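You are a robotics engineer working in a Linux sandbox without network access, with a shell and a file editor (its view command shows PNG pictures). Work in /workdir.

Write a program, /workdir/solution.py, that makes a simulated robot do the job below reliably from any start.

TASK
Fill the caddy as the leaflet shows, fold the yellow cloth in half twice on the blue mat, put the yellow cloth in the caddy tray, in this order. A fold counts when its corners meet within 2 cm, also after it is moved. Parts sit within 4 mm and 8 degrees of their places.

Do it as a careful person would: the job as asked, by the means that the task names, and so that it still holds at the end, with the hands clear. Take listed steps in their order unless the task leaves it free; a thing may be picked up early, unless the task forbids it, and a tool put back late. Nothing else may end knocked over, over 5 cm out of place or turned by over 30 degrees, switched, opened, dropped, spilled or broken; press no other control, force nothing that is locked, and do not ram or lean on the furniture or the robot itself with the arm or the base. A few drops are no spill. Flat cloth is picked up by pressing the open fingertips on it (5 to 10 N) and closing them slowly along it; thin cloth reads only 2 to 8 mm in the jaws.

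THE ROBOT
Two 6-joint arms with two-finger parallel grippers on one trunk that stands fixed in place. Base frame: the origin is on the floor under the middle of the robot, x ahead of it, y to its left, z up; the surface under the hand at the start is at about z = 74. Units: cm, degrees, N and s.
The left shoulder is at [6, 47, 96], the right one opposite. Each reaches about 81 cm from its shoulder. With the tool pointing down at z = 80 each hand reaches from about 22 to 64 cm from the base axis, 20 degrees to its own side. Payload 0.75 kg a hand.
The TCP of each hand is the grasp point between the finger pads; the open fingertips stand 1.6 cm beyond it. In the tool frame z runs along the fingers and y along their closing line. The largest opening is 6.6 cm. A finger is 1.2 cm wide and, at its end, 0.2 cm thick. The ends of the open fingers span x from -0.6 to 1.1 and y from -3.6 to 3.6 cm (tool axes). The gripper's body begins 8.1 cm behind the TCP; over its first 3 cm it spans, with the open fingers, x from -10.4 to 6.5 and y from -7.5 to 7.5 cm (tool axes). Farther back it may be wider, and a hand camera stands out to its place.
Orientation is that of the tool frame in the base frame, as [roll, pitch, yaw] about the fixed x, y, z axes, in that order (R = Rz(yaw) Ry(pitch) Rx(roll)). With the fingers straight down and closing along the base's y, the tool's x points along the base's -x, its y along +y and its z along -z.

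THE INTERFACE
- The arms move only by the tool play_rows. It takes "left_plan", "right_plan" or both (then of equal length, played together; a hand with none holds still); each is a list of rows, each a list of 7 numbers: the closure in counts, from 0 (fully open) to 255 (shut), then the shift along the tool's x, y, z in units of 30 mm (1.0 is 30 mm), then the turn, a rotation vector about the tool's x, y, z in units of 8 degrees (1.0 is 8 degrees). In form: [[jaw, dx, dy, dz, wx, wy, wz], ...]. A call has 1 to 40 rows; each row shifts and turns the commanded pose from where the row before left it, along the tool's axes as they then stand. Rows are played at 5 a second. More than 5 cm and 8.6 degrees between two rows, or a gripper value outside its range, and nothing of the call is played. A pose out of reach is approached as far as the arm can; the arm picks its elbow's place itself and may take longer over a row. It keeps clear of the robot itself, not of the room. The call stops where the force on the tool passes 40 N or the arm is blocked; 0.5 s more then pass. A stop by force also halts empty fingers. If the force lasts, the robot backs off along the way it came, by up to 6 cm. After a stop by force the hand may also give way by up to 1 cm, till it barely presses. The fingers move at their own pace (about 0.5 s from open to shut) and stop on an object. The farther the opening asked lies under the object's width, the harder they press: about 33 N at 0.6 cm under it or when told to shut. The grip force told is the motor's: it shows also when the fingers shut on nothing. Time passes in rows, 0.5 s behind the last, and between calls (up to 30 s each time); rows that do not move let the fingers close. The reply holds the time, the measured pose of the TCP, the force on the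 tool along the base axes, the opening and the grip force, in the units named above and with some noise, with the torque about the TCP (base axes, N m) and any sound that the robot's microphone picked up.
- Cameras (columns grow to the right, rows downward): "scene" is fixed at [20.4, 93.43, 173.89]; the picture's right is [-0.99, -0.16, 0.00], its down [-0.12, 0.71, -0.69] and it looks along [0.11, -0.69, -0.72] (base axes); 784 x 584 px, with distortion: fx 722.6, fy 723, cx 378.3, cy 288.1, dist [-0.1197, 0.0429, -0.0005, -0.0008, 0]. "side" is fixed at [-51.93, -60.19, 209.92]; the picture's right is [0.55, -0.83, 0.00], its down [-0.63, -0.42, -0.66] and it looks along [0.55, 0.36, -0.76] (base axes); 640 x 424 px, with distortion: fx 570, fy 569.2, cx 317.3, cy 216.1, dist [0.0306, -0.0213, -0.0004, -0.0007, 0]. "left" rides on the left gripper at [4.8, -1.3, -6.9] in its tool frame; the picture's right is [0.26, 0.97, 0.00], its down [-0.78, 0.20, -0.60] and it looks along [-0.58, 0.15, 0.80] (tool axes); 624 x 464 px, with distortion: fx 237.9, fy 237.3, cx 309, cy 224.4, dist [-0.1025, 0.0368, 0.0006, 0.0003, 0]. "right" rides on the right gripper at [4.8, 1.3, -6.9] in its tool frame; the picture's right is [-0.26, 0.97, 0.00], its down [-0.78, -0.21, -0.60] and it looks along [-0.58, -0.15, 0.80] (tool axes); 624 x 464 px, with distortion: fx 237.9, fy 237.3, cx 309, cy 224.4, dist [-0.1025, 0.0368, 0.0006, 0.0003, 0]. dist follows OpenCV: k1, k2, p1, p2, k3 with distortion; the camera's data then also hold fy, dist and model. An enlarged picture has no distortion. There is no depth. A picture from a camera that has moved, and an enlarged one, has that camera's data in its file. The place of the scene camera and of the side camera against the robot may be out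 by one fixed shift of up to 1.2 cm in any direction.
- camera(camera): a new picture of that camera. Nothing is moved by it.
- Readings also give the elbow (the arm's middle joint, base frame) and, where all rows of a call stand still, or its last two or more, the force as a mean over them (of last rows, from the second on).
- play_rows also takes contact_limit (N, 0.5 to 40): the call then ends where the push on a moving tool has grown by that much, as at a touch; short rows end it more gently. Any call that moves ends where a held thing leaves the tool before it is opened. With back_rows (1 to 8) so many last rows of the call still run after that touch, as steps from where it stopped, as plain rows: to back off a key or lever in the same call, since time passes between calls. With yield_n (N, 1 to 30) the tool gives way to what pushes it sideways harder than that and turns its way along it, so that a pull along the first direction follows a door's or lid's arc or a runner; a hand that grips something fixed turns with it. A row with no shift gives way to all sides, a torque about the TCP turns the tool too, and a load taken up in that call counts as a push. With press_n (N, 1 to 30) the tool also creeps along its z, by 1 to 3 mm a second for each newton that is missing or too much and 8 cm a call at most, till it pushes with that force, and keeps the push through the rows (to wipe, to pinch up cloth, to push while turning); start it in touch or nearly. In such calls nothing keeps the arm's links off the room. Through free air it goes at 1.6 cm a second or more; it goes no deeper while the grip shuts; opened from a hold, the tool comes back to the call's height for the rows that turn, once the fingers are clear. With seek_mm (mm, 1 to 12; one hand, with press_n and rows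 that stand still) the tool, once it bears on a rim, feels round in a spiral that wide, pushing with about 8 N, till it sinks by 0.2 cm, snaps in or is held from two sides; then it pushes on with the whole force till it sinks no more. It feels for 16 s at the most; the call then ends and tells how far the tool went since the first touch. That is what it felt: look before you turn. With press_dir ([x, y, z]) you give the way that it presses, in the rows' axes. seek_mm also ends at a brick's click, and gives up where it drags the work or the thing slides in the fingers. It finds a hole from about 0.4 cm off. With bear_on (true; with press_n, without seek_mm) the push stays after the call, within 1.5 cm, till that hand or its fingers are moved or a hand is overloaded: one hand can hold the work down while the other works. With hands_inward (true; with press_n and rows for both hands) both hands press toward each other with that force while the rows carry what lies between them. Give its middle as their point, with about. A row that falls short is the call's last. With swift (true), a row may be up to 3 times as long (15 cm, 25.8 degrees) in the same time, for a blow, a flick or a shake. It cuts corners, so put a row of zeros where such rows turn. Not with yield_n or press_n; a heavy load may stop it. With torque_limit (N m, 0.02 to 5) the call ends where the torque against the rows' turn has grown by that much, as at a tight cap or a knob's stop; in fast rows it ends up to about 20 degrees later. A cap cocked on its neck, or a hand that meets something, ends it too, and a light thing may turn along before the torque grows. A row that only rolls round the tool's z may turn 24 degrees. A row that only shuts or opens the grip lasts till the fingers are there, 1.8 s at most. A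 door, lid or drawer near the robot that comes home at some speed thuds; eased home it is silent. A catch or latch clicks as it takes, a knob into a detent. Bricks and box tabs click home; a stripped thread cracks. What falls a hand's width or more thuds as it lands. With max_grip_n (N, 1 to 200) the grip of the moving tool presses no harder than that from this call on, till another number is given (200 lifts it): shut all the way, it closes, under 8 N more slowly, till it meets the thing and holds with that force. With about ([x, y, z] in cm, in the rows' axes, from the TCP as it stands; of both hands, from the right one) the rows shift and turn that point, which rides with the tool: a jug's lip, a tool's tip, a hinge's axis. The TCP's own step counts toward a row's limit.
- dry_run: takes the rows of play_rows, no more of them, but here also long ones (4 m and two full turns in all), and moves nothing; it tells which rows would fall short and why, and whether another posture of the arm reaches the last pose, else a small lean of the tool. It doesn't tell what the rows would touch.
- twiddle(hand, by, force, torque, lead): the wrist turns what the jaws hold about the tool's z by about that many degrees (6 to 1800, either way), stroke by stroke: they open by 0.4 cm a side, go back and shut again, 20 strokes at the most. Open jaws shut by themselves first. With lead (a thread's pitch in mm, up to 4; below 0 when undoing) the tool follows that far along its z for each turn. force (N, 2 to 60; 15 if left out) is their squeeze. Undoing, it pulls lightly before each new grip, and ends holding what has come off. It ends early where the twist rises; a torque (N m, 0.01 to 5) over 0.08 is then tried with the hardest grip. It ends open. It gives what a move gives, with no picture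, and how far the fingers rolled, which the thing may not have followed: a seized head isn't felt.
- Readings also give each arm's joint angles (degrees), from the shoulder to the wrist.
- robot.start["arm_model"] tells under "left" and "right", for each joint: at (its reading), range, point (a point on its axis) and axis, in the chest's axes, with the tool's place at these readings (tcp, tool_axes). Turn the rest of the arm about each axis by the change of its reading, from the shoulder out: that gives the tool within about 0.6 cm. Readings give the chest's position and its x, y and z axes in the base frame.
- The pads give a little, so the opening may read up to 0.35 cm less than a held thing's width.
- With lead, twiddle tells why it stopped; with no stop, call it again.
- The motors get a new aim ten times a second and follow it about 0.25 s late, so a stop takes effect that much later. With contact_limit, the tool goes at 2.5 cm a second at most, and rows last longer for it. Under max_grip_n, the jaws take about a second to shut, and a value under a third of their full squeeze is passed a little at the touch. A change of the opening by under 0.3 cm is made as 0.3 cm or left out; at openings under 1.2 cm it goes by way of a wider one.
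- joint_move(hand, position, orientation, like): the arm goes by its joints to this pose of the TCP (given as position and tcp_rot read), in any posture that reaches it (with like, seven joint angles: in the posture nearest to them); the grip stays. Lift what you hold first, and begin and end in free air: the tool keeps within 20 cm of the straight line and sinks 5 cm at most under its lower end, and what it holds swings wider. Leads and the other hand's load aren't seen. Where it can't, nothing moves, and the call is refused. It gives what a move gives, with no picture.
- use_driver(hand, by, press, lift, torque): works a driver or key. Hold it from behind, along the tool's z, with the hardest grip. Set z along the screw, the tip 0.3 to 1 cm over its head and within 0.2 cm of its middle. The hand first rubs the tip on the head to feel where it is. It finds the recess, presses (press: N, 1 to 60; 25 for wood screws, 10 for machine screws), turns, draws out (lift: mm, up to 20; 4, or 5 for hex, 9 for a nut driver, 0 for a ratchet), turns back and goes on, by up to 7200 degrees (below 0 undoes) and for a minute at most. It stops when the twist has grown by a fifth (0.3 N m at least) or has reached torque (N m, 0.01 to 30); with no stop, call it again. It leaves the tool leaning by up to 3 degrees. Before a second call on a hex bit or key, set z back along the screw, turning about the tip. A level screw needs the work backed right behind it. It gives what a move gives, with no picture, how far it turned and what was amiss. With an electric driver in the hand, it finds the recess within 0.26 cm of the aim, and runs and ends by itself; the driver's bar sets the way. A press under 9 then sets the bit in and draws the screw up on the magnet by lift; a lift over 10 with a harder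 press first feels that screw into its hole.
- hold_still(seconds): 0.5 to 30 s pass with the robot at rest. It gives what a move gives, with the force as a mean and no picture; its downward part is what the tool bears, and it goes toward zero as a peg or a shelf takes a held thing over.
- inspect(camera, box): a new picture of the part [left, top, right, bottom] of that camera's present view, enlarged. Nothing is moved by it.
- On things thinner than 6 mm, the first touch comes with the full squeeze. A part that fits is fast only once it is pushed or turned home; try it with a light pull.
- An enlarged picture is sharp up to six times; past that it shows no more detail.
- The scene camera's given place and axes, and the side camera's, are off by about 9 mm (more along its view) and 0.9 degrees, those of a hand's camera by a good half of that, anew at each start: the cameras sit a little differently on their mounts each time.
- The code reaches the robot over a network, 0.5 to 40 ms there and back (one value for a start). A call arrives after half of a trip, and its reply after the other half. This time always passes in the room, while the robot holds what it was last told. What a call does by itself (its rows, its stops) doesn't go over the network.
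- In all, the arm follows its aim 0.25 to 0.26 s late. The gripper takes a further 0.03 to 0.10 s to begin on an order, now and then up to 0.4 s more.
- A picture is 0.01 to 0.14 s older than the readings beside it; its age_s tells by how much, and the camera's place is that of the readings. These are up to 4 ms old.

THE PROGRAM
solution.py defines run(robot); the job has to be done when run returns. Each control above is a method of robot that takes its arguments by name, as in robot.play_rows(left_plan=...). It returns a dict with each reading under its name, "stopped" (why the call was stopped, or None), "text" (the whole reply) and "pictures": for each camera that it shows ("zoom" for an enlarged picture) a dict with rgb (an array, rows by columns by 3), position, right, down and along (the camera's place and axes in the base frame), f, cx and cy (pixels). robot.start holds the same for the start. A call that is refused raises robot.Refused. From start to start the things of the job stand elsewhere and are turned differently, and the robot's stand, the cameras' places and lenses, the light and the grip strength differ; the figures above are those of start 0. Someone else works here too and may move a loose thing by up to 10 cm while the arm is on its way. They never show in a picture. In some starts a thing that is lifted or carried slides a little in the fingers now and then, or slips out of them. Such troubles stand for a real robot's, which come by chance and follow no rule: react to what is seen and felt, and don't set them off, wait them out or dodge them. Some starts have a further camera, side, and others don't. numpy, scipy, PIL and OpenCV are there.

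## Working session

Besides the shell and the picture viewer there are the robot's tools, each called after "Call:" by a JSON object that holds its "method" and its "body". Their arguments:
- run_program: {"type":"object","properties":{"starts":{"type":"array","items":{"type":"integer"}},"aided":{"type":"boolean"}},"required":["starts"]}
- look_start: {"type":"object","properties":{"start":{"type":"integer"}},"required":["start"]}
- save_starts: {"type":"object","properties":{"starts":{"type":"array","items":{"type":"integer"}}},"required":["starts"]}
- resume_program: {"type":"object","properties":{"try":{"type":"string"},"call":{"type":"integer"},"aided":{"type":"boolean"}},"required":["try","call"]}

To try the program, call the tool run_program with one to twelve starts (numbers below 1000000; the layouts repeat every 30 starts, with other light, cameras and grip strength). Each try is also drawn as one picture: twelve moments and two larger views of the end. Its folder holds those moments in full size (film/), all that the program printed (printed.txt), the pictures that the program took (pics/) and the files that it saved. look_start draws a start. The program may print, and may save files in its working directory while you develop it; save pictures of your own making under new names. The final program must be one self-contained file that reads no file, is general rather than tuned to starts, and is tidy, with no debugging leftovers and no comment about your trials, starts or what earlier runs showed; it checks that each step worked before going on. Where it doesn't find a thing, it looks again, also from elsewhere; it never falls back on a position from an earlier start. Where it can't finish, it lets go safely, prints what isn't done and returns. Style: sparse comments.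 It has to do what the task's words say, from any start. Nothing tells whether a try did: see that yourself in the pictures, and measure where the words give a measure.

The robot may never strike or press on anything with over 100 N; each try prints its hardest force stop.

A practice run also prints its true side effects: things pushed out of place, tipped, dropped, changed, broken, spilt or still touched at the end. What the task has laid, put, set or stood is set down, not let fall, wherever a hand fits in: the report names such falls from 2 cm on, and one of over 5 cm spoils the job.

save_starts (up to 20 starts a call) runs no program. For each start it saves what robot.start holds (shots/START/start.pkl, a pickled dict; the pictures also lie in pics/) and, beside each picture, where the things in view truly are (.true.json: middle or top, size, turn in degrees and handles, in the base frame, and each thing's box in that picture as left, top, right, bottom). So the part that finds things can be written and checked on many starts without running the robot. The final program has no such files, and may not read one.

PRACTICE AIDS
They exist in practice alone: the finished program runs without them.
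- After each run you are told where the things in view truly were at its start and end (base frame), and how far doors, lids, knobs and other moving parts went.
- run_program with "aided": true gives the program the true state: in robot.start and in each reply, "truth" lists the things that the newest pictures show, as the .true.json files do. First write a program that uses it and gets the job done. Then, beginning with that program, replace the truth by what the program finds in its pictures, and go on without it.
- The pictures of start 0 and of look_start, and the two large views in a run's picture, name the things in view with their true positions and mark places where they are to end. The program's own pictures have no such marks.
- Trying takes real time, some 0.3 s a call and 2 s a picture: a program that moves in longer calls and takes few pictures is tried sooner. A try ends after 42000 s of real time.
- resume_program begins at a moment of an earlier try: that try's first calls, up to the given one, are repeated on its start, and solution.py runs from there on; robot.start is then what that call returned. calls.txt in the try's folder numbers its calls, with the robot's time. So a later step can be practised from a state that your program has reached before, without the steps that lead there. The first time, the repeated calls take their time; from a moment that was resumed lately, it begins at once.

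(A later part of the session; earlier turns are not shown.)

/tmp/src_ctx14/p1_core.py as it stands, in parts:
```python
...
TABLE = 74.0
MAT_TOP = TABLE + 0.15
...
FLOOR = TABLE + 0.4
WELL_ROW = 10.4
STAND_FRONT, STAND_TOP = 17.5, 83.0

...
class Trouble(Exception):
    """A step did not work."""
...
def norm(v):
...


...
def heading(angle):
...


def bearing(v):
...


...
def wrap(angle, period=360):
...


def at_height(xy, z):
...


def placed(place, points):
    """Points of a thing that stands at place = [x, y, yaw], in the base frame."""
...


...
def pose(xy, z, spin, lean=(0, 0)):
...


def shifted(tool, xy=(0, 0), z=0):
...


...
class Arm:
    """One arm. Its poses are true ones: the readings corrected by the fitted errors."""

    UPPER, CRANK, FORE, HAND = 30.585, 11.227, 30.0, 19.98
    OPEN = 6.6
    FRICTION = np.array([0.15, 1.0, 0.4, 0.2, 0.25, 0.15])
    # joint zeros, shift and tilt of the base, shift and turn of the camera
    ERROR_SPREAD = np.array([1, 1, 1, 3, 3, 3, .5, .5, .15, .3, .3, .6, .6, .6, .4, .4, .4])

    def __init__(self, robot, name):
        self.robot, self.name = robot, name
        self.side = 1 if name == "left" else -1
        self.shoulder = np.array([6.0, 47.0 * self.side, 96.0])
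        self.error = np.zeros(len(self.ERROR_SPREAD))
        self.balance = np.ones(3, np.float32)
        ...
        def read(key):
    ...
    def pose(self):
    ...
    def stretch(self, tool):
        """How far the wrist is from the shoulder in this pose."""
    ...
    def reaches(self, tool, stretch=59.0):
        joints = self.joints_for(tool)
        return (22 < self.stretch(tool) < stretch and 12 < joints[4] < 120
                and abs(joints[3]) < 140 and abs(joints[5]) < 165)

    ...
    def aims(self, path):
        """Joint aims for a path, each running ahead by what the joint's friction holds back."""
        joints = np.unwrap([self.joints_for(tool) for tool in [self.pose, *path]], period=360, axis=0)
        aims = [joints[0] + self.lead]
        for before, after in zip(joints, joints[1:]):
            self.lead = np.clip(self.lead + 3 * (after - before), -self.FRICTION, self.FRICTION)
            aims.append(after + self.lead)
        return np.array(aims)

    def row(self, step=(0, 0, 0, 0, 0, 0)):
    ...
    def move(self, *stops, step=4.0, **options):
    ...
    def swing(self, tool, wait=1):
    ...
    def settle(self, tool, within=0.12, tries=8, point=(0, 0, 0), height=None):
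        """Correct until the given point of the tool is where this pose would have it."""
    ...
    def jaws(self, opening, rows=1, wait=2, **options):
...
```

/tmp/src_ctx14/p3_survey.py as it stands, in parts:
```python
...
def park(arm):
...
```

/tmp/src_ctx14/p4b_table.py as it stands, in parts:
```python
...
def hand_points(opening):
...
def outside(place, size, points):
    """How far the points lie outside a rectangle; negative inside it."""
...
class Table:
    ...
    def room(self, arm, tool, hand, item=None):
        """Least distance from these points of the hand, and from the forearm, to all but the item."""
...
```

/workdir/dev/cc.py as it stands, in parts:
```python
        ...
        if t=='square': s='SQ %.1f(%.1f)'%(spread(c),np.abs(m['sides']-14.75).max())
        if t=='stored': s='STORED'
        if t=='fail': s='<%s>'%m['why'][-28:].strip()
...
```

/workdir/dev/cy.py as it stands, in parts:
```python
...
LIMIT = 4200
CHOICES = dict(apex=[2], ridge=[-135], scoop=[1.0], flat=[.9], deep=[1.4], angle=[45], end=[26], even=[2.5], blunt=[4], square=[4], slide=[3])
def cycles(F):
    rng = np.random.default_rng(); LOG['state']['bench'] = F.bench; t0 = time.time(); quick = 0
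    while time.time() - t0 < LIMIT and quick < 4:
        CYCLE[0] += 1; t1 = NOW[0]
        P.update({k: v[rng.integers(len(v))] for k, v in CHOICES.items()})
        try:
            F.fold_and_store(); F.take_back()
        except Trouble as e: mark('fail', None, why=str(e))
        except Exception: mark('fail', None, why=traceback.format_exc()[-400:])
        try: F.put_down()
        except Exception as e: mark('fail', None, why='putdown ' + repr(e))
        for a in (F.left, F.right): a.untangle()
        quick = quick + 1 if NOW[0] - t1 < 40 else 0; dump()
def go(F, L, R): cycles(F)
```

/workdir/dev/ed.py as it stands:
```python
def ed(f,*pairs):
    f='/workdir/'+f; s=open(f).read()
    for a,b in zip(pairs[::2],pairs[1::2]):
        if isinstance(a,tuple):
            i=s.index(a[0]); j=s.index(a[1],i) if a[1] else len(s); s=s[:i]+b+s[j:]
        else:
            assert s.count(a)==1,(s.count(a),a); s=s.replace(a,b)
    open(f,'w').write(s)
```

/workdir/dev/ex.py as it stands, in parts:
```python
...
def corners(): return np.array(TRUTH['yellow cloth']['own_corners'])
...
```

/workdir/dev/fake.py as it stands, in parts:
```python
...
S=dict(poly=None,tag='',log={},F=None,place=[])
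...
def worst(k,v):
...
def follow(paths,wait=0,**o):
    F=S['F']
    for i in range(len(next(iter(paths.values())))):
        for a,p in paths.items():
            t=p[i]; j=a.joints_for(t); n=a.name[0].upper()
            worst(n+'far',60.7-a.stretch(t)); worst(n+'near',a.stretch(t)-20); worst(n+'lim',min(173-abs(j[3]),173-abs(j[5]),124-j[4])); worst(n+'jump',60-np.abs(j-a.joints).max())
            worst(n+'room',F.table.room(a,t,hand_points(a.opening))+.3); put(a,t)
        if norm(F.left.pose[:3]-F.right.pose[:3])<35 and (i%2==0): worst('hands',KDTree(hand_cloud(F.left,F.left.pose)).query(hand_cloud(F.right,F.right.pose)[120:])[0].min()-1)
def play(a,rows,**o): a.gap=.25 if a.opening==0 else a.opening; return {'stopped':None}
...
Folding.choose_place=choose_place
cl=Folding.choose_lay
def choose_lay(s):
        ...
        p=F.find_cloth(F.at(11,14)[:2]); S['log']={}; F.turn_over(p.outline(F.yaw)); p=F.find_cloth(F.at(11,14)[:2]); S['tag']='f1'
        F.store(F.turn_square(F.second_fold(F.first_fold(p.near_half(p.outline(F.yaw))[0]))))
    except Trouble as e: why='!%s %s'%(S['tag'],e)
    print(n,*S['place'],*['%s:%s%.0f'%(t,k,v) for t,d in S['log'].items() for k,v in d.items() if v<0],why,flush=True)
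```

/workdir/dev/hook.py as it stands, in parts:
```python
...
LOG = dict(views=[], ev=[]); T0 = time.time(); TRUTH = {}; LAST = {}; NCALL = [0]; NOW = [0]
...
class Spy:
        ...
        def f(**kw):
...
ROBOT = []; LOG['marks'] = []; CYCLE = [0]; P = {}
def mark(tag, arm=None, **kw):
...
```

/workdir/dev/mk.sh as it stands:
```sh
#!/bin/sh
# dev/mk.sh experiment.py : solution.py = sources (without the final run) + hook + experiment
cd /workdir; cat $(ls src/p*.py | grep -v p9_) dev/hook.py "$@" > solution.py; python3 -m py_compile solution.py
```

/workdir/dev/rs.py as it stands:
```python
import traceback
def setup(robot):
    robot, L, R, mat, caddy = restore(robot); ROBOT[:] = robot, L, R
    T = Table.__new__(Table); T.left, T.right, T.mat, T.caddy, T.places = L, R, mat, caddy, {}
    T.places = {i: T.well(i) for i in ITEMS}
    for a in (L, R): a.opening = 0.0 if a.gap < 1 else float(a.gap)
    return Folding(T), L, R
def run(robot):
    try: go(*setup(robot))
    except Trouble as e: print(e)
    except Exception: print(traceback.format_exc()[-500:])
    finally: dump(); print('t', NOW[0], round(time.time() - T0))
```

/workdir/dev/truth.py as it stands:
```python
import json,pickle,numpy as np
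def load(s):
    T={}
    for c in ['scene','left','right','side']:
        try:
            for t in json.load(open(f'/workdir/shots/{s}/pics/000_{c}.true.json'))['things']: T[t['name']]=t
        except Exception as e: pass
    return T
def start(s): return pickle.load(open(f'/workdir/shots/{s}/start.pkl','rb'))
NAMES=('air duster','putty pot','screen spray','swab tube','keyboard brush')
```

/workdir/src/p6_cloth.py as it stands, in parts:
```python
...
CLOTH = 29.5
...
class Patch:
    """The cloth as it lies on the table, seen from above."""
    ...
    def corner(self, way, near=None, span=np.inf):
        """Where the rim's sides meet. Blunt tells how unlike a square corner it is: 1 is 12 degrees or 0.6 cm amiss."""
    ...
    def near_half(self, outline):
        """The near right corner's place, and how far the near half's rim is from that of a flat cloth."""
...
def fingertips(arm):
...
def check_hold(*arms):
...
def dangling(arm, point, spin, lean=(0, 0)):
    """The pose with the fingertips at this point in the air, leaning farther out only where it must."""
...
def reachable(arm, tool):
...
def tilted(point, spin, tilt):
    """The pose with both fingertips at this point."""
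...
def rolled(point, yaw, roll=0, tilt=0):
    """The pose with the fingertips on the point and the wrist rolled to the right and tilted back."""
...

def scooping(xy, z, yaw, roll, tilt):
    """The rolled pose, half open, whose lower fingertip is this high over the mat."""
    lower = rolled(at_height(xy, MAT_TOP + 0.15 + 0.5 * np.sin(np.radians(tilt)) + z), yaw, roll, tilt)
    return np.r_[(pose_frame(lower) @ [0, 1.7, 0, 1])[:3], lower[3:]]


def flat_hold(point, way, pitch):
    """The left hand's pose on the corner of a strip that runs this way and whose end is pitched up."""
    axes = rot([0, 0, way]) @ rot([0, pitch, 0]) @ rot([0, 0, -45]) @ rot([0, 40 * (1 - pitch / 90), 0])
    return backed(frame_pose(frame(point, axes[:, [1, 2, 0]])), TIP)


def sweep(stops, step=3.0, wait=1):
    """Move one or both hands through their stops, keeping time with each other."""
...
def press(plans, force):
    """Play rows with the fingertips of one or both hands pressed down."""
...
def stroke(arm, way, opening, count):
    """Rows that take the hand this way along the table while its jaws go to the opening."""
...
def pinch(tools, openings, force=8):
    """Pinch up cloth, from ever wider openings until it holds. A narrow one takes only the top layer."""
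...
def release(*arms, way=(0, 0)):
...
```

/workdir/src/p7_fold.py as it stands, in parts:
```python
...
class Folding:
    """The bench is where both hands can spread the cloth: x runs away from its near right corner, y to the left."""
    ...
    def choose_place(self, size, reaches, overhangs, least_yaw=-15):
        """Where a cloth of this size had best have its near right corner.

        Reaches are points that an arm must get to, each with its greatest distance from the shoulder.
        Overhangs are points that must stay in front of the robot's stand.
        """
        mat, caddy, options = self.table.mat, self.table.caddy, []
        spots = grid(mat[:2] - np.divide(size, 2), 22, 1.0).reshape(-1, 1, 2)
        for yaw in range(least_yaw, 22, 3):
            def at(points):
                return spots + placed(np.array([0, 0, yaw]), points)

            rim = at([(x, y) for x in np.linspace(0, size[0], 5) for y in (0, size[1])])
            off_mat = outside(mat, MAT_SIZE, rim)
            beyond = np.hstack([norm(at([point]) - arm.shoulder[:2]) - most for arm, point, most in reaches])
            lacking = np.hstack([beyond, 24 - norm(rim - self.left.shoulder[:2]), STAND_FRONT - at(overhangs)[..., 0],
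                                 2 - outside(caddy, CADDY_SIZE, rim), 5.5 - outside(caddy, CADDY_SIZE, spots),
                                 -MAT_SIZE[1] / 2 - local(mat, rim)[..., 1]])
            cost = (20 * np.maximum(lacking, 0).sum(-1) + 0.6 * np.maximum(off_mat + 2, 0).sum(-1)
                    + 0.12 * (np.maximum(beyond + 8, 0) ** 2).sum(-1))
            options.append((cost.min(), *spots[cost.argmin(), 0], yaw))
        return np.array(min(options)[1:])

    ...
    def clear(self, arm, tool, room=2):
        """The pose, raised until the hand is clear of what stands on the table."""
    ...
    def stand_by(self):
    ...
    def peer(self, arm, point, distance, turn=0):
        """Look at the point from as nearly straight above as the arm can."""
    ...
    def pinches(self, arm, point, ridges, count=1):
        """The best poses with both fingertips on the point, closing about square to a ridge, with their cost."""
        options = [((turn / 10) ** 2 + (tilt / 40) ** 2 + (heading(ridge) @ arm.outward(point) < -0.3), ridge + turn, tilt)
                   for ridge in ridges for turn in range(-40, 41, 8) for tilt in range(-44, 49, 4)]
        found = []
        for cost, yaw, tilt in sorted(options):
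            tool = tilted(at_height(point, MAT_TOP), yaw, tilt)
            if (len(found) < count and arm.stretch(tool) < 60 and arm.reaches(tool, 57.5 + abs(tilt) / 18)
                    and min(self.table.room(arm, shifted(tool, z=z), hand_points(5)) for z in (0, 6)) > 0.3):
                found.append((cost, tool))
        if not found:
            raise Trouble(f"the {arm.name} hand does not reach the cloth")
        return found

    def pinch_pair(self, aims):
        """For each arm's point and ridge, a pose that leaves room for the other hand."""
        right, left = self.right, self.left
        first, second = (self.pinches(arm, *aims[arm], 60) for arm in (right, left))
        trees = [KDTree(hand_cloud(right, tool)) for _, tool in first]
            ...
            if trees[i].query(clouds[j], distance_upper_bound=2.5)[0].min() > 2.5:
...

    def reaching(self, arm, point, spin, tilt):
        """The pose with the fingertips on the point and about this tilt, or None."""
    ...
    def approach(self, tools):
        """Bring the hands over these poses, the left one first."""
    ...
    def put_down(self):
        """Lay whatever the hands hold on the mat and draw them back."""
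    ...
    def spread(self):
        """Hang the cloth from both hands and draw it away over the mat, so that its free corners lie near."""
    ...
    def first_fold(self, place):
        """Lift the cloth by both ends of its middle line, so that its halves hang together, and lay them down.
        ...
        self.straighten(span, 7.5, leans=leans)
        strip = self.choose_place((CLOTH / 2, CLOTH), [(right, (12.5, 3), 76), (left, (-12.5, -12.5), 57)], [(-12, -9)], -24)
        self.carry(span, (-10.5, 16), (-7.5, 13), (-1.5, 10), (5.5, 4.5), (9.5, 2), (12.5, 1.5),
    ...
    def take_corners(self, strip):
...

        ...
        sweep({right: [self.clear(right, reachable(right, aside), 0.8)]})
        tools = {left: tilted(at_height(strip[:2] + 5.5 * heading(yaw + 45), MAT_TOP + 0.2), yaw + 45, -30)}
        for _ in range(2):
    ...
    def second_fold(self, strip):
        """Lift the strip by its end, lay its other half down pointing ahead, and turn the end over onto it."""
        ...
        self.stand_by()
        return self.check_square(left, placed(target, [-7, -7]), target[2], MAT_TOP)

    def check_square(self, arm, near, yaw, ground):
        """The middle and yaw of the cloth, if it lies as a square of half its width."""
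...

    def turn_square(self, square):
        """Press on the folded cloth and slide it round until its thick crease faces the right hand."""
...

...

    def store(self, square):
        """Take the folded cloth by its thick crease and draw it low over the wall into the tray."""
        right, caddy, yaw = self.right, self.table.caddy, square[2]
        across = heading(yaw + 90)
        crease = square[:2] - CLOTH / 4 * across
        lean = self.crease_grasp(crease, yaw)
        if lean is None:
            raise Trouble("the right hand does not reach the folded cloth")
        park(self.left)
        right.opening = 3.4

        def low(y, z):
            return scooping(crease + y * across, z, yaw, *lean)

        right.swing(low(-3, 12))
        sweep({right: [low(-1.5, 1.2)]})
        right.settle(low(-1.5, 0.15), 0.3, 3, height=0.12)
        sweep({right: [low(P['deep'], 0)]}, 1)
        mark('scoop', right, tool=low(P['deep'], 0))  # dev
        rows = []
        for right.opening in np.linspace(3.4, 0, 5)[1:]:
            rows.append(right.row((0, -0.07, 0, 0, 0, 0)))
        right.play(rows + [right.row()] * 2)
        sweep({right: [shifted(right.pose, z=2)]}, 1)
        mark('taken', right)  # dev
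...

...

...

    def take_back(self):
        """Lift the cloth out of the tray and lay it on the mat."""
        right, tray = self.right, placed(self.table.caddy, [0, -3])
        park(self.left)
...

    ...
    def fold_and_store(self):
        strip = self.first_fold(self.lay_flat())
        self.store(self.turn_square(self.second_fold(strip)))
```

```bash
cd /workdir && cut -c1-500 runs/087*/log.txt
```

```text
[1 586 197] TEXT left hand out of reach, approached as far as the arm can: row 1 (row 1: joint 2 at its end (1 is at the shoulder); short by 0.7 cm and 0.0 degrees) | left joints allow a turn about the tool's z of: [130.0, -210.0] | right joints allow a turn about the tool's z of: [60.0, -280.0]
[2 586 198] MARK short 1.47 1.50 {'why': None, 'off': [array([ 1.71,  2.1 , -9.23, -0.14, -0.62, -0.4 ]), array([-2.16, -0.97, -9.01,  0.82, -0.74,  0.68])]}
```

```bash
cd /workdir && cat > /tmp/d.py <<'E'
exec(open('/workdir/dev/off.py').read())
m=TR.start(0)['arm_model']
for s in ('left','right'):
    js=m[s]['joints'] if 'joints' in m[s] else m[s]
    print([j['range'] for j in (js.values() if isinstance(js,dict) else js) if isinstance(j,dict)])
E
python3 /tmp/d.py; grep -n "reaches(" src/*.py | cut -c1-170
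```

```text
[]
[]
src/p1_core.py:223:    def reaches(self, tool, stretch=59.0):
src/p3_survey.py:227:    return next((option for option in options if arm.reaches(option, 57)), tool)
src/p5_caddy.py:43:            travel(arm, next((s for s in stances if arm.reaches(s, 57)), within_reach(arm, stances[4])))
src/p5_caddy.py:83:                    if arm.reaches(tool, 59.8) and arm.reaches(path[-1], 59.8):
src/p5_caddy.py:143:            if all(self.table.room(arm, p, hand, item) > 1.3 for p in path) and arm.reaches(stops[1], 60.3):
src/p5_caddy.py:235:        tool = max(options, key=lambda t: arm.reaches(t) * min(
src/p6_cloth.py:131:            if arm.stretch(tool) < 60 and arm.reaches(tool, 57.5 + norm(tool[3:5]) / 18):
src/p7_fold.py:67:        stance = next((s for s in stances if arm.reaches(s, 58)), within_reach(arm, stances[4]))
src/p7_fold.py:104:            if (len(found) < count and arm.stretch(tool) < 60 and arm.reaches(tool, 57.5 + abs(tilt) / 18)
src/p7_fold.py:125:        return next((t for t in tools if arm.reaches(t, 59.5) and self.table.room(arm, t, hand_points(4.5)) > 0.3), None)
src/p7_fold.py:226:        if not 88 < grasp[2] < goal[2] - 13 or not taker.reaches(level(grasp, way), 60):
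src/p7_fold.py:300:        shift, grip = next(((s, t) for s, t in options if right.reaches(t, 59)), (None, None))
src/p7_fold.py:367:        if not left.reaches(beneath(-1), 60.3) or self.table.room(left, beneath(-1), hand_points(4)) < -0.5:
src/p7_fold.py:466:            if all(self.right.reaches(t, 59.5) for t in tools) and self.table.room(self.right, tools[0], hand) > 0.5:
```

```bash
cd /workdir && cat > /tmp/d.py <<'E'
exec(open('/workdir/dev/off.py').read())
m=TR.start(0)['arm_model']
print(m['left'].keys(), m['left']['range'],m['right']['range'])
E
python3 /tmp/d.py
```

```text
dict_keys(['at', 'range', 'point', 'axis', 'slides', 'tcp', 'tool_axes']) [[-175.0, 175.0], [-104.0, 70.0], [0.0, 0.0], [2.0, 178.0], [-175.0, 175.0], [-105.0, 126.0], [-175.0, 175.0]] [[-175.0, 175.0], [-104.0, 70.0], [0.0, 0.0], [2.0, 178.0], [-175.0, 175.0], [-105.0, 126.0], [-175.0, 175.0]]
```

```bash
cd /workdir && cat > /tmp/e.py <<'E'
import sys; sys.path.insert(0,'/workdir/dev')
from ed import ed
ed('src/p1_core.py',
"    # joint zeros, shift","    LIMITS = np.array([[-172, -100, 4, -172, -102, -172], [172, 69.8, 175, 172, 124, 172]])\n    # joint zeros, shift",
"""        return (22 < self.stretch(tool) < stretch and 12 < joints[4] < 120
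""","""        return (22 < self.stretch(tool) < stretch and joints[1] < 68.5 and 12 < joints[4] < 120
""",
"        return np.array(aims)\n","        return np.clip(aims, *self.LIMITS)\n")
ed('dev/fake.py',"124-j[4]))","124-j[4])); worst(n+'up',69-j[1])")
E
python3 /tmp/e.py; python3 dev/fake.py | sed 's/strip:hands-0//'
```

```text
0 31,5,-12/-2 32,6,-21/-2 33,2,0/-1 41,13,-20  
1 34,0,6/-1 34,6,-24/-3 36,-3,15/-2 41,14,-20 
2 28,5,0/-1 32,7,-18/-2 28,4,-6/-2 33,19,-20  
3 32,3,-3/-2 32,6,-21/-2 32,1,3/-2 40,15,-20  
4 27,17,-3/3 29,17,-3/1 !strip the left hand does not reach the strip's corners
5 33,0,3/-1 34,6,-24/-2 36,-3,12/-2 43,14,-20 
6 29,13,0/4 29,12,0/-1 27,10,0/-0 32,20,-5 passed:Rup-0 shut:Lroom-0 
7 30,0,6/-1 32,7,-21/-2 29,2,-3/-2 36,11,-20 
8 28,16,-3/3 !flip the right hand does not reach the cloth
9 29,7,-6/-2 31,9,-15/-3 27,7,-9/-2 39,16,-20 
10 29,14,-3/1 30,17,-9/-1 28,16,-9/1 36,22,-20 shut:Lroom-0 taken:Rup-8 
11 36,8,-9/0 36,10,-12/-0 36,8,-3/-0 46,16,-20 passed:Rup-1 
12 34,5,3/-0 34,10,-24/-2 35,2,9/-1 41,15,-20 
13 30,-3,6/0 32,4,-18/-2 28,-2,0/-2 43,13,-20 
14 29,4,3/3 31,8,-12/-2 27,4,0/-2 30,20,-5 
15 29,3,3/-2 31,8,-15/-3 28,2,3/-2 34,18,-20  
16 33,2,-6/-2 33,6,-21/-3 34,2,3/-2 43,14,-20  
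17 28,7,0/-1 31,9,-12/-2 28,6,-3/-2 36,17,-20 
18 29,6,3/-1 31,10,-12/-2 27,7,-3/-2 36,18,-20 
19 34,2,3/-0 35,7,-21/-2 36,0,9/-2 43,12,-20  
20 30,-9,3/-2 32,-2,-24/1 29,3,-3/-2 40,7,-20  strip:Lup-7 
21 28,13,-3/0 30,13,-3/-1 28,12,0/-2 34,22,-20 passed:Rup-1 shut:Lroom-0 
22 30,7,-12/-2 31,8,-15/-3 30,6,-9/-2 40,16,-20 taken:Rlim-2 
23 29,-3,3/2 32,4,-21/1 28,-3,0/-3 37,10,-20  
24 29,7,0/0 31,9,-12/-2 27,7,-3/-2 32,17,-5 
25 31,8,-9/-2 31,9,-15/-2 31,8,-6/-2 41,16,-20 
26 32,6,-12/-2 32,8,-21/-2 32,5,-3/-0 42,15,-20 
27 28,9,0/2 31,10,-6/-2 28,7,0/-1 32,17,-5 
28 37,12,-12/1 38,15,-18/-0 37,11,-9/1 46,18,-5 taken:Rfar-1 taken:Rup-10 
29 29,6,3/6 30,9,-6/-2 27,6,0/-2 31,15,-5 
```

```bash
cd /workdir && cat > /tmp/e.py <<'E'
import sys; sys.path.insert(0,'/workdir/dev')
from ed import ed
ed('src/p7_fold.py',
("        found = []\n        for cost, yaw, tilt in sorted(options):","    def pinch_pair"),
"""        for room in (1, -0.3):
            found = []
            for cost, yaw, tilt in sorted(options):
                tool = tilted(at_height(point, MAT_TOP), yaw, tilt)
                if (len(found) < count and arm.stretch(tool) < 60 and arm.reaches(tool, 57.5 + abs(tilt) / 18)
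                        and min(self.table.room(arm, shifted(tool, z=z), hand_points(5)) for z in (0, 6)) > room):
                    found.append((cost, tool))
            if found:
                return found
        raise Trouble(f"the {arm.name} hand does not reach the cloth")

""",
"5.5 - outside(caddy","4 - outside(caddy",
"(left, (-12.5, -12.5), 57)], [(-12, -9)], -24)","(left, (-12.5, -12.5), 56)], [(-13.5, -9)], -30)",
"tools = {left: tilted(at_height(strip[:2] + 5.5 * heading(yaw + 45), MAT_TOP + 0.2), yaw + 45, -30)}",
"tools = {left: self.reaching(left, strip[:2] + 5.5 * heading(yaw + 45), yaw + 45, -30)}")
E
grep -n "5.5" dev/c2x.py | head; sed -n '/def reaching/,/^$/p' src/p7_fold.py
```

```text
13:    lay = [hands(L, R, d, F.at(end + x, 0, z), yaw, 90) for x, z in ((2, 31.5), (-2, 28), (-8, 24), (-13, 18.5), (-15, 15.5))]
    def reaching(self, arm, point, spin, tilt):
        """The pose with the fingertips on the point and about this tilt, or None."""
        tools = (tilted(at_height(point, MAT_TOP), spin, t) for t in sorted(range(5, 49, 2), key=lambda t: abs(t - tilt)))
        return next((t for t in tools if arm.reaches(t, 59.5) and self.table.room(arm, t, hand_points(4.5)) > 0.3), None)
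```

```bash
cd /workdir && python3 - <<'E'
s=open('/tmp/e.py').read()
s=s[:s.index(',\n"tools = {left: tilted')]+''',
"tools = {left: tilted(at_height(strip[:2] + 5.5 * heading(yaw + 45), MAT_TOP + 0.2), yaw + 45, -30)}",
"tools = {left: reachable(left, tilted(placed(strip, [3.9, 3.9, MAT_TOP + 0.2]), yaw + 45, -30))}")'''
exec(s)
E
sed -i "s/worst(n+'up',69-j\[1\])/worst(n+'up',69-j[1]); V and j[1]>70 and print(S['tag'],n,t.round(),j[1].round())/; s/^S=dict/V=len(sys.argv)==2\nS=dict/" dev/fake.py; python3 dev/fake.py 4 8 6 10; python3 dev/fake.py 20
```

```text
4 27,17,-3/3 31,16,0/1 27,17,-3/1 32,24,-5 strip:hands-0 before:hands-1 shut:Lroom-0 shut:hands-0 taken:Rfar-2 taken:Rup-10 
8 28,16,-3/3 33,19,-18/1 27,19,-12/1 32,24,-5 taken:Rup-1 
6 29,13,0/4 30,12,3/-2 27,10,0/-0 32,20,-5 passed:Rup-0 before:hands-1 
10 29,14,-3/1 33,19,-24/1 28,16,-9/1 36,22,-20 taken:Rup-8 
20 30,-9,3/-2 33,0,-30/2 29,3,-3/-2 40,7,-20 
```

```bash
cd /workdir
cat > dev/sx.py <<'E'
def shift_(tag):
    c = LOG['marks'][-1]['c']; d = (c[1] + c[2] - c[0] - c[3])[:2] / 2
    print(tag, 'top-bottom', d.round(2), 'mean', c.mean(0).round(1), 'spread %.1f' % norm(c[:, None] - c).max(), 'top', LOG['marks'][-1]['top'], 'gap %.2f' % ROBOT[2].gap)
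def scoop(F, L, R, square, lean, deep, pressing, opening=3.4):
    yaw = square[2]; across = heading(yaw + 90); crease = square[:2] - CLOTH / 4 * across
    park(L); R.opening = opening
    def low(y, z): return scooping(crease + y * across, z, yaw, *lean)
    R.swing(low(-3, 12)); sweep({R: [low(-1.5, 1.2)]}); R.settle(low(-1.5, 0.15), 0.3, 3, height=0.12)
    if pressing:
        press({R: [R.row()] * 4}, pressing); print('z', R.pose[2] - low(0, 0)[2])
        press({R: stroke(R, low(deep, 0)[:2] - R.pose[:2], R.opening, 5)}, pressing)
    else: sweep({R: [low(deep, 0)]}, 1)
    print('z', R.pose[:3] - low(deep, 0)[:3])
    mark('scoop', R); shift_('scoop')
    rows = []
    for R.opening in np.linspace(R.opening, 0, 5)[1:]: rows.append(R.row((0, -0.07, 0, 0, 0, 0)))
    R.play(rows + [R.row()] * 2); sweep({R: [shifted(R.pose, z=2)]}, 1)
    mark('taken', R); shift_('taken')
def drag(F, L, R, lean):
    caddy = F.table.caddy
    def over(u, z): return rolled(placed(caddy, [u, -3.3, TABLE + z]), caddy[2] + 90, *lean)
    sweep({R: [over(-15, 4.5), over(-8, 4), over(0, 2.7), over(6.5, 1.8)]}, 1.5)
    R.jaws(1.6); R.move(shifted(R.pose, 3 * heading(caddy[2]), 3), shifted(R.pose, 4 * heading(caddy[2]), 12), step=1.5)
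    F.check_square(R, placed(caddy, [0, -3]), caddy[2] + 90, FLOOR); shift_('stored')
def begin(F, L, R):
    P.update({k: v[0] for k, v in CHOICES.items()}); CYCLE[0] = 1
    s = F.check_square(L, np.array([41, 16.]), -20, MAT_TOP); shift_('square'); return s
E
cat > /tmp/x.py <<'E'
def go(F, L, R):
    s = begin(F, L, R); scoop(F, L, R, s, (48, 12), 2.2, 2); drag(F, L, R, (48, 12))
E
dev/mk.sh dev/st55.py dev/rs.py dev/cy.py dev/sx.py /tmp/x.py
```

```text
(no output)
```

Call:
{"method": "resume_program", "body": {"try": "086_start55", "call": 386, "aided": true}}

```text
start 55: the program ran to its end; ended at 664 s after 19 calls; force stops 0; side effects: none; picture: runs/088_start55/film.png
truly, at the start (base frame, cm): air duster middle [30.6, -3.7, 79.9], turned -101.0 degrees; putty pot middle [28.4, -20.5, 76.8], turned 137.0 degrees; screen spray middle [32.1, -10.4, 79.3], turned 51.0 degrees; swab tube middle [29.6, 2.0, 78.0], turned 95.0 degrees; keyboard brush middle [26.2, -9.1, 77.8], turned -59.0 degrees; yellow cloth middle [55.0, 25.1, 76.1], its own corners [[43.8, 27.1, 75.4], [48.0, 23.1, 74.3], [58.9, 15.5, 74.3], [61.8, 37.7, 74.4]], 30% lying open; blue mat top [50.3, 23.5, 74.2], turned -98.0 degrees; caddy tray top [47.4, -11.4, 74.4], turned -98.0 degrees; caddy middle [50.3, -11.8, 75.5], turned -98.0 degrees
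truly, at the end (base frame, cm): air duster middle [61.0, -6.7, 80.3], turned -157.0 degrees; putty pot middle [60.1, -11.9, 77.2], turned 99.0 degrees; screen spray middle [59.3, -16.6, 79.7], turned 106.0 degrees; swab tube middle [58.4, -20.9, 78.4], turned 101.0 degrees; keyboard brush middle [57.7, -24.6, 78.2], turned -49.0 degrees; yellow cloth middle [44.5, -13.0, 75.4], its own corners [[45.2, -8.8, 74.6], [38.3, -8.3, 74.8], [38.8, -5.6, 74.7], [44.1, -8.5, 74.5]], 23% lying open; blue mat top [50.3, 23.5, 74.2], turned -98.0 degrees; caddy tray top [46.3, -12.6, 74.4], turned -101.0 degrees; caddy middle [49.3, -13.2, 75.5], turned -101.0 degrees; fan carton middle [49.6, 57.4, 75.2], turned -91.0 degrees; white spares box right front ear middle [46.2, 66.7, 74.1], turned to -0.0 degrees (shut 90.0, open 0.0); leaflet middle [87.1, -4.9, 87.3], turned -100.0 degrees; white spares box right side middle [55.9, 65.3, 74.1], turned to 0.0 degrees (shut 90.0, open 0.0)
truly, parts that move: white spares box right side turns from 90 (shut) to 0 (open) degrees: 0 at the start, 0 to 0 on the way, 0 at the end; white spares box right front ear turns from 90 (shut) to 0 (open) degrees: -0 at the start, -0 to -0 on the way, -0 at the end; white spares box right back ear turns from 90 (shut) to 0 (open) degrees: 0 at the start, 0 to 0 on the way, 0 at the end; white spares box right lid wing turns from 90 (shut) to 0 (open) degrees: 0 at the start, 0 to 0 on the way, 0 at the end
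square top-bottom [ 0.65 -0.05] mean [36.7 25.6 74.6] spread 1.0 top 75.7 gap 1.50
z 0.07460676694594781
z [-0.16 -1.86  0.06]
scoop top-bottom [ 0.65 -0.05] mean [36.7 25.6 74.6] spread 1.0 top 75.7 gap 3.39
taken top-bottom [-3.85  0.7 ] mean [43.   0.4 75.1] spread 5.7 top 80.2 gap 0.29
stored top-bottom [-6.1  1.7] mean [41.6 -7.8 74.6] spread 7.2 top 78.8 gap 6.56
t 664.4 347
```

```bash
cd /workdir && cut -c1-200 runs/088*/log.txt; tail -22 runs/088*/calls.txt | tr '\n' ';'; python3 dev/vw.py 088 0,1,2,3 4
```

```text
[2 618 242] MARK square 6.59 1.50 {'sides': array([14.54, 14.6 , 14.73, 15.31]), 'lack': array([0.45, 0.21, 0.11, 0.21]), 'yaw': -20.48035430908203}
[9 639 257] TEXT right hand out of reach, approached as far as the arm can: row 3 (row 3: joint 6 at its end (1 is at the shoulder); short by 0.1 cm and 0.0 degrees) | right joints allow a turn about 
[10 639 258] MARK scoop 6.59 3.39 {}
[14 652 309] MARK taken 6.59 0.29 {}
[19 664 347] MARK square 6.59 6.56 {'sides': array([13.55, 14.96, 13.52, 13.61]), 'lack': array([0.11, 0.73, 0.1 , 0.77]), 'yaw': np.float64(-4.236412048339844)}
384 613.9 s play_rows;385 616.6 s play_rows;386 616.6 s camera;387 617.8 s play_rows;388 617.8 s camera;389 621.0 s play_rows;390 624.9 s play_rows;391 633.5 s play_rows;392 635.8 s play_rows;393 636.7 s play_rows;394 638.0 s play_rows;395 639.1 s play_rows;396 639.1 s camera;397 640.8 s play_rows;398 649.4 s play_rows;399 651.5 s play_rows;400 651.5 s camera;401 657.2 s play_rows;402 658.6 s play_rows;403 661.1 s play_rows;404 664.4 s play_rows;405 664.4 s camera;
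```

View /workdir/runs/088_start55/film.png

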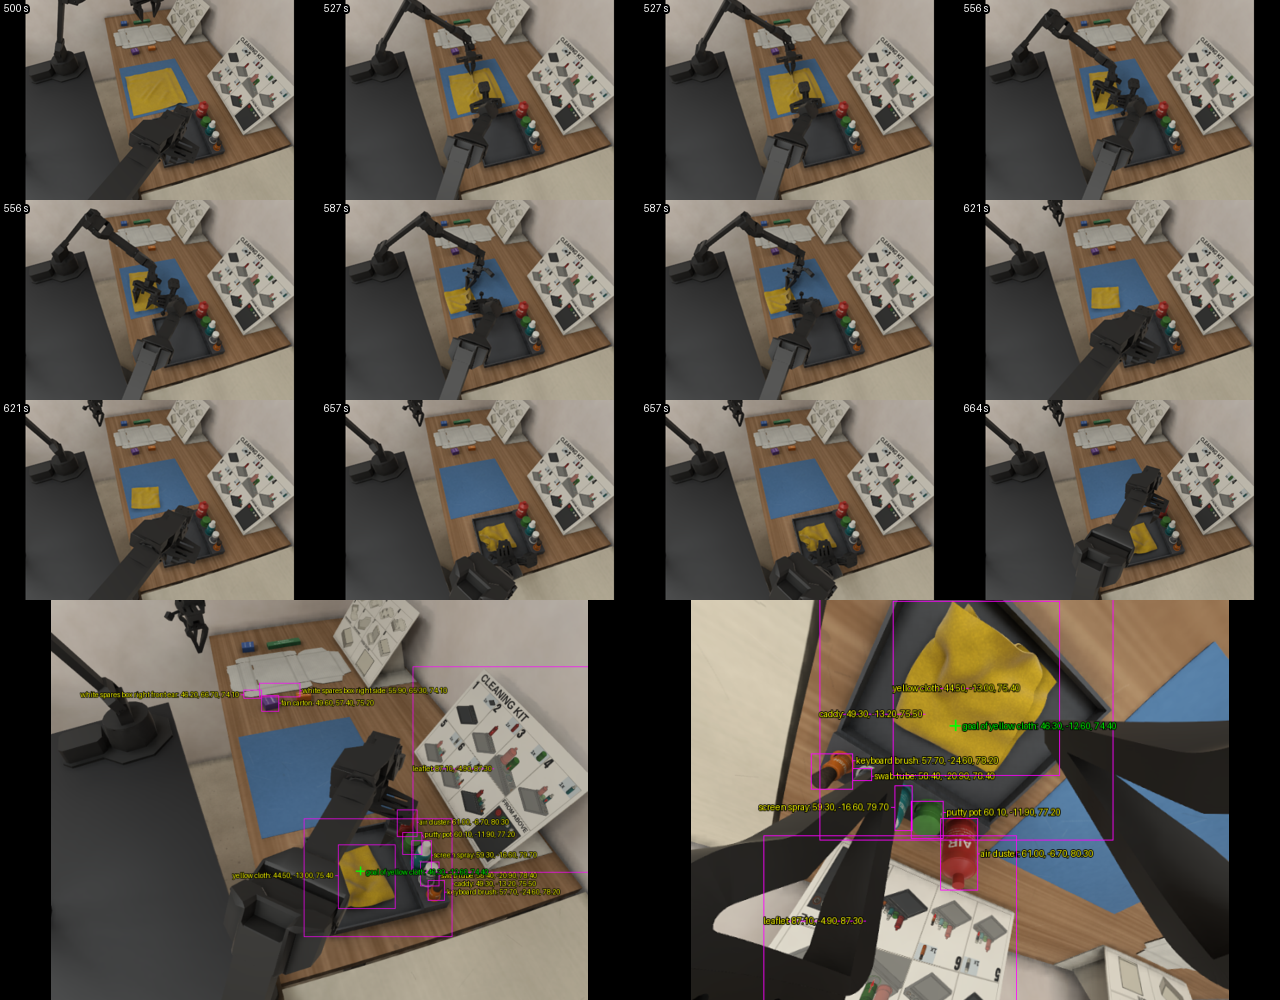

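```bash
cd /workdir && cat >> dev/sx.py <<'E'
def corner_store(F, L, R, square, depth=3.5, opening=6.6, ridge=45, high=6):
    caddy, yaw = F.table.caddy, square[2]
    spot = placed(square, [-CLOTH / 4, -CLOTH / 4]) + depth * heading(yaw + 45)
    tool = F.pinches(R, spot, [yaw + ridge])[0][1]; print('tool', tool)
    F.approach({R: tool}); pinch({R: tool}, [opening]); shift_('pinched')
    end = placed(caddy, [5.5, 2]); stops = []
    way = bearing(end - spot); off = wrap(way - yaw + 135)
    for share, z in ((0, 4), (.12, high), (.3, high), (.5, high - 1), (.7, 3.5), (.85, 2.3), (1, 1.2)):
        turn = off - 2 * np.degrees(np.arctan(np.tan(np.radians(off / 2)) * np.exp(-share * norm(end - spot) / 12)))
        stops.append(dangling(R, at_height(spot + share * (end - spot), TABLE + z), tool[5] + turn, (1 - share) * tool[3:5]))
    for part in (stops[:3], stops[3:5], stops[5:]):
        sweep({R: part}, 1.5); F.peer(L, fingertips(R) + [0, 14, 0], 40); mark('drag', None); shift_('drag')
    release(R); park(L)
    F.check_square(R, placed(caddy, [0, -3]), caddy[2] + 90, FLOOR); shift_('stored')
E
cat > /tmp/x.py <<'E'
def go(F, L, R):
    s = begin(F, L, R); corner_store(F, L, R, s)
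E
dev/mk.sh dev/st55.py dev/rs.py dev/cy.py dev/sx.py /tmp/x.py
```

```text
(no output)
```

Call:
{"method": "resume_program", "body": {"try": "086_start55", "call": 377, "aided": true}}

```text
start 55: the program ran to its end; ended at 648 s after 26 calls; force stops 0; side effects: none; picture: runs/089_start55/film.png
truly, at the start (base frame, cm): air duster middle [30.6, -3.7, 79.9], turned -101.0 degrees; putty pot middle [28.4, -20.5, 76.8], turned 137.0 degrees; screen spray middle [32.1, -10.4, 79.3], turned 51.0 degrees; swab tube middle [29.6, 2.0, 78.0], turned 95.0 degrees; keyboard brush middle [26.2, -9.1, 77.8], turned -59.0 degrees; yellow cloth middle [55.0, 25.1, 76.1], its own corners [[43.8, 27.1, 75.4], [48.0, 23.1, 74.3], [58.9, 15.5, 74.3], [61.8, 37.7, 74.4]], 30% lying open; blue mat top [50.3, 23.5, 74.2], turned -98.0 degrees; caddy tray top [47.4, -11.4, 74.4], turned -98.0 degrees; caddy middle [50.3, -11.8, 75.5], turned -98.0 degrees
truly, at the end (base frame, cm): air duster middle [61.0, -6.7, 80.3], turned -157.0 degrees; putty pot middle [60.1, -11.9, 77.2], turned 99.0 degrees; screen spray middle [59.3, -16.6, 79.7], turned 106.0 degrees; swab tube middle [58.4, -20.9, 78.4], turned 101.0 degrees; keyboard brush middle [57.7, -24.6, 78.2], turned -49.0 degrees; yellow cloth middle [47.8, -12.1, 75.1], its own corners [[43.2, -3.2, 74.6], [43.9, -3.5, 75.0], [44.1, -3.0, 74.8], [43.5, -2.8, 74.7]], 24% lying open; blue mat top [50.3, 23.5, 74.2], turned -98.0 degrees; caddy tray top [46.3, -12.6, 74.4], turned -101.0 degrees; caddy middle [49.3, -13.2, 75.5], turned -101.0 degrees; fan carton middle [49.6, 57.4, 75.2], turned -91.0 degrees; white spares box right front ear middle [46.2, 66.7, 74.1], turned to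 -0.0 degrees (shut 90.0, open 0.0); leaflet middle [87.1, -4.9, 87.3], turned -100.0 degrees; white spares box right side middle [55.9, 65.3, 74.1], turned to 0.0 degrees (shut 90.0, open 0.0); paste carton middle [61.5, 56.2, 75.1], turned -14.0 degrees
truly, parts that move: white spares box right side turns from 90 (shut) to 0 (open) degrees: 0 at the start, 0 to 0 on the way, 0 at the end; white spares box right front ear turns from 90 (shut) to 0 (open) degrees: -0 at the start, -0 to -0 on the way, -0 at the end; white spares box right back ear turns from 90 (shut) to 0 (open) degrees: 0 at the start, 0 to 0 on the way, 0 at the end; white spares box right lid wing turns from 90 (shut) to 0 (open) degrees: 0 at the start, 0 to 0 on the way, 0 at the end
square top-bottom [ 0.2  -0.75] mean [45.9 22.3 74.6] spread 1.3 top 76.1 gap 1.50
tool [32.4  10.85 75.65 15.51 12.63 39.16]
pinched top-bottom [ 0.  -0.8] mean [45.  21.2 74.6] spread 1.2 top 77.9 gap 0.45
drag top-bottom [ 0.55 -0.4 ] mean [40.3 17.4 74.5] spread 1.0 top 82.4 gap 0.45
drag top-bottom [ 0.6 -0.3] mean [40.4  5.5 74.5] spread 0.9 top 80.3 gap 0.42
drag top-bottom [ 0.55 -0.2 ] mean [43.8 -3.2 74.8] spread 0.8 top 77.8 gap 0.42
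stored top-bottom [ 0.65 -0.25] mean [43.7 -3.1 74.8] spread 0.9 top 77.5 gap 6.59
t 647.8 329
```

```bash
cd /workdir && grep -E 'STOP|TEXT' runs/089*/log.txt | cut -c1-200; python3 dev/tg.py 089 'pinched|drag|square' 3
```

```text
6
```

View /workdir/view/a.png

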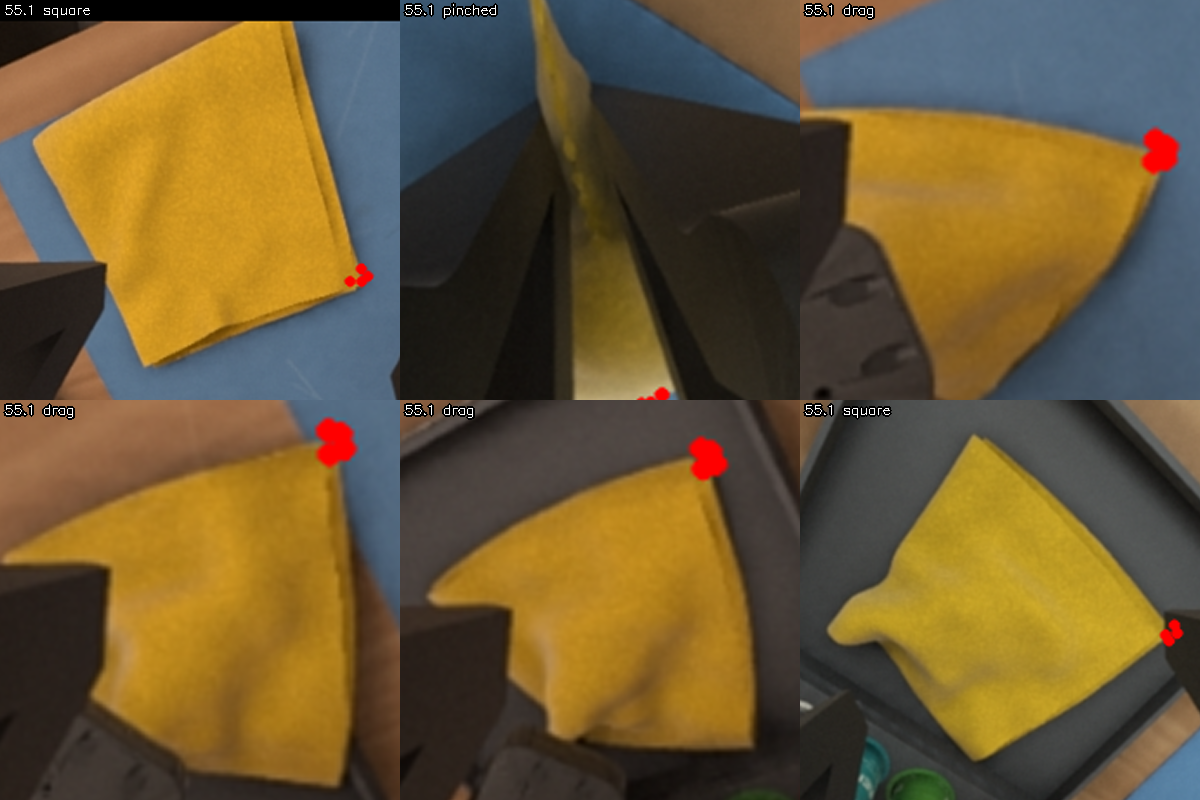

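```bash
cd /workdir
cat > /tmp/e.py <<'E'
import sys; sys.path.insert(0,'/workdir/dev')
from ed import ed
ed('src/p7_fold.py',
("    def turn_square","    def take_back"),
'''    def store(self, square):
        """Pinch the folded cloth at its closed corner and draw it low over the wall, so that it trails into the tray."""
        right, caddy = self.right, self.table.caddy
        tray, spot = placed(caddy, [0, TRAY_ROW]), placed(square, [P['deep'] - CLOTH / 4] * 2)
        tools = {right: self.pinches(right, spot, [square[2] + 45])[0][1]}
        self.approach(tools)
        pinch(tools, (6, 6.6))
        way = tray + 7 * heading(bearing(tray - spot) - 8) - spot
        askew, stops = wrap(bearing(way) - square[2] + 135), []
        for share, z in ((0, 4), (0.12, 6), (0.3, 6), (0.5, 5), (0.7, 3.5), (0.85, 2.3), (1, 1.2)):
            trailing = 2 * np.degrees(np.arctan(np.tan(np.radians(askew / 2)) * np.exp(-share * norm(way) / 12)))
            stops.append(self.clear(right, dangling(right, at_height(spot + share * way, TABLE + z),
                                                    tools[right][5] + askew - trailing, (1 - share) * tools[right][3:5]), 0.5))
        sweep({right: stops}, 1.5)
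        check_hold(right)
        release(right)
        patch = Patch([self.peer(right, tray, 26)], tray, FLOOR + 0.7)
        over = outside(np.r_[tray, caddy[2]], TRAY_SIZE, patch.rim).max()
        mark('stored', None, over=over, area=patch.area, blunt=patch.corner(-way).blunt)  # dev
        if over > 0.5 or not 0.2 < patch.area / CLOTH ** 2 < 0.28:
            raise Trouble("the cloth does not lie folded in the tray")
        self.stand_by()

''',
"        self.store(self.turn_square(self.second_fold(strip)))","        self.store(self.second_fold(strip))",
("        return self.check_square(left, placed(target","    def store"),
'''        near = placed(target, [-7, -7])
        outline = Patch([self.peer(left, near, 26)], near, MAT_TOP + 0.5).outline(target[2])
        mark('square', None, sides=outline.sides, lack=norm(outline.tips - outline.corners), yaw=outline.yaw, target=target)  # dev
        if np.abs(outline.sides - CLOTH / 2).max() > P['square']:
            raise Trouble("the second fold is not even")
        return np.r_[outline.corners.mean(0), outline.yaw]

''',
"right, tray = self.right, placed(self.table.caddy, [0, -3])","right, tray = self.right, placed(self.table.caddy, [0, TRAY_ROW])")
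ed('src/p1_core.py',"WELL_ROW = 10.4\n","TRAY_SIZE = np.array([23.0, 19.8])\nWELL_ROW, TRAY_ROW = 10.4, -3.0\n")
ed('src/p6_cloth.py',("def scooping","def flat_hold"),"")
ed('dev/cy.py',"deep=[1.4]","deep=[2.2]",
"""            F.fold_and_store(); F.take_back()
        except Trouble as e: mark('fail', None, why=str(e))
        except Exception: mark('fail', None, why=traceback.format_exc()[-400:])
        try: F.put_down()
""","""            F.fold_and_store()
        except Trouble as e: mark('fail', None, why=str(e))
        except Exception: mark('fail', None, why=traceback.format_exc()[-400:])
        try:
            if any(m['tag'] == 'stored' for m in LOG['marks'][-2:]): F.take_back()
            F.put_down()
""")
ed('dev/cc.py',"s='STORED'","s='STORED %.1f(%.1f %.0f)'%(spread(c),m['over'],m['area'])")
ed('dev/fake.py',("cl=Folding.choose_lay","P.update"),"","F.store(F.turn_square(F.second_fold(F.first_fold(p.near_half(p.outline(F.yaw))[0]))))","F.store(F.second_fold(F.first_fold(p.near_half(p.outline(F.yaw))[0])))",
"why='!%s %s'%(S['tag'],e)","why='!%s %s'%(S['tag'],e) if S['tag']!='stored' else ''")
E
python3 /tmp/e.py; python3 dev/fake.py | sed 's/strip:hands-0//' | grep '[a-z]'
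```

```text
4 27,17,-3/3 31,16,0/1 27,17,-3/1  before:hands-1 shut:Lroom-0 shut:hands-0 
6 29,13,0/4 30,12,3/-2 27,10,0/-0 passed:Rup-0 before:hands-1 
11 36,8,-9/0 37,13,-30/-0 36,8,-3/-0 passed:Rup-1 
21 28,13,-3/0 31,13,0/-2 28,12,0/-2 passed:Rup-1 before:hands-1 
24 29,5,3/-0 32,9,-12/-2 27,7,-3/-2 strip:hands-1 
```

```bash
cd /workdir && dev/mk.sh dev/cy.py dev/y1.py; python3 dev/lint.py | head
```

```text
undefined set()
unused ['shot', 'go', 'run', 'close_up']
```

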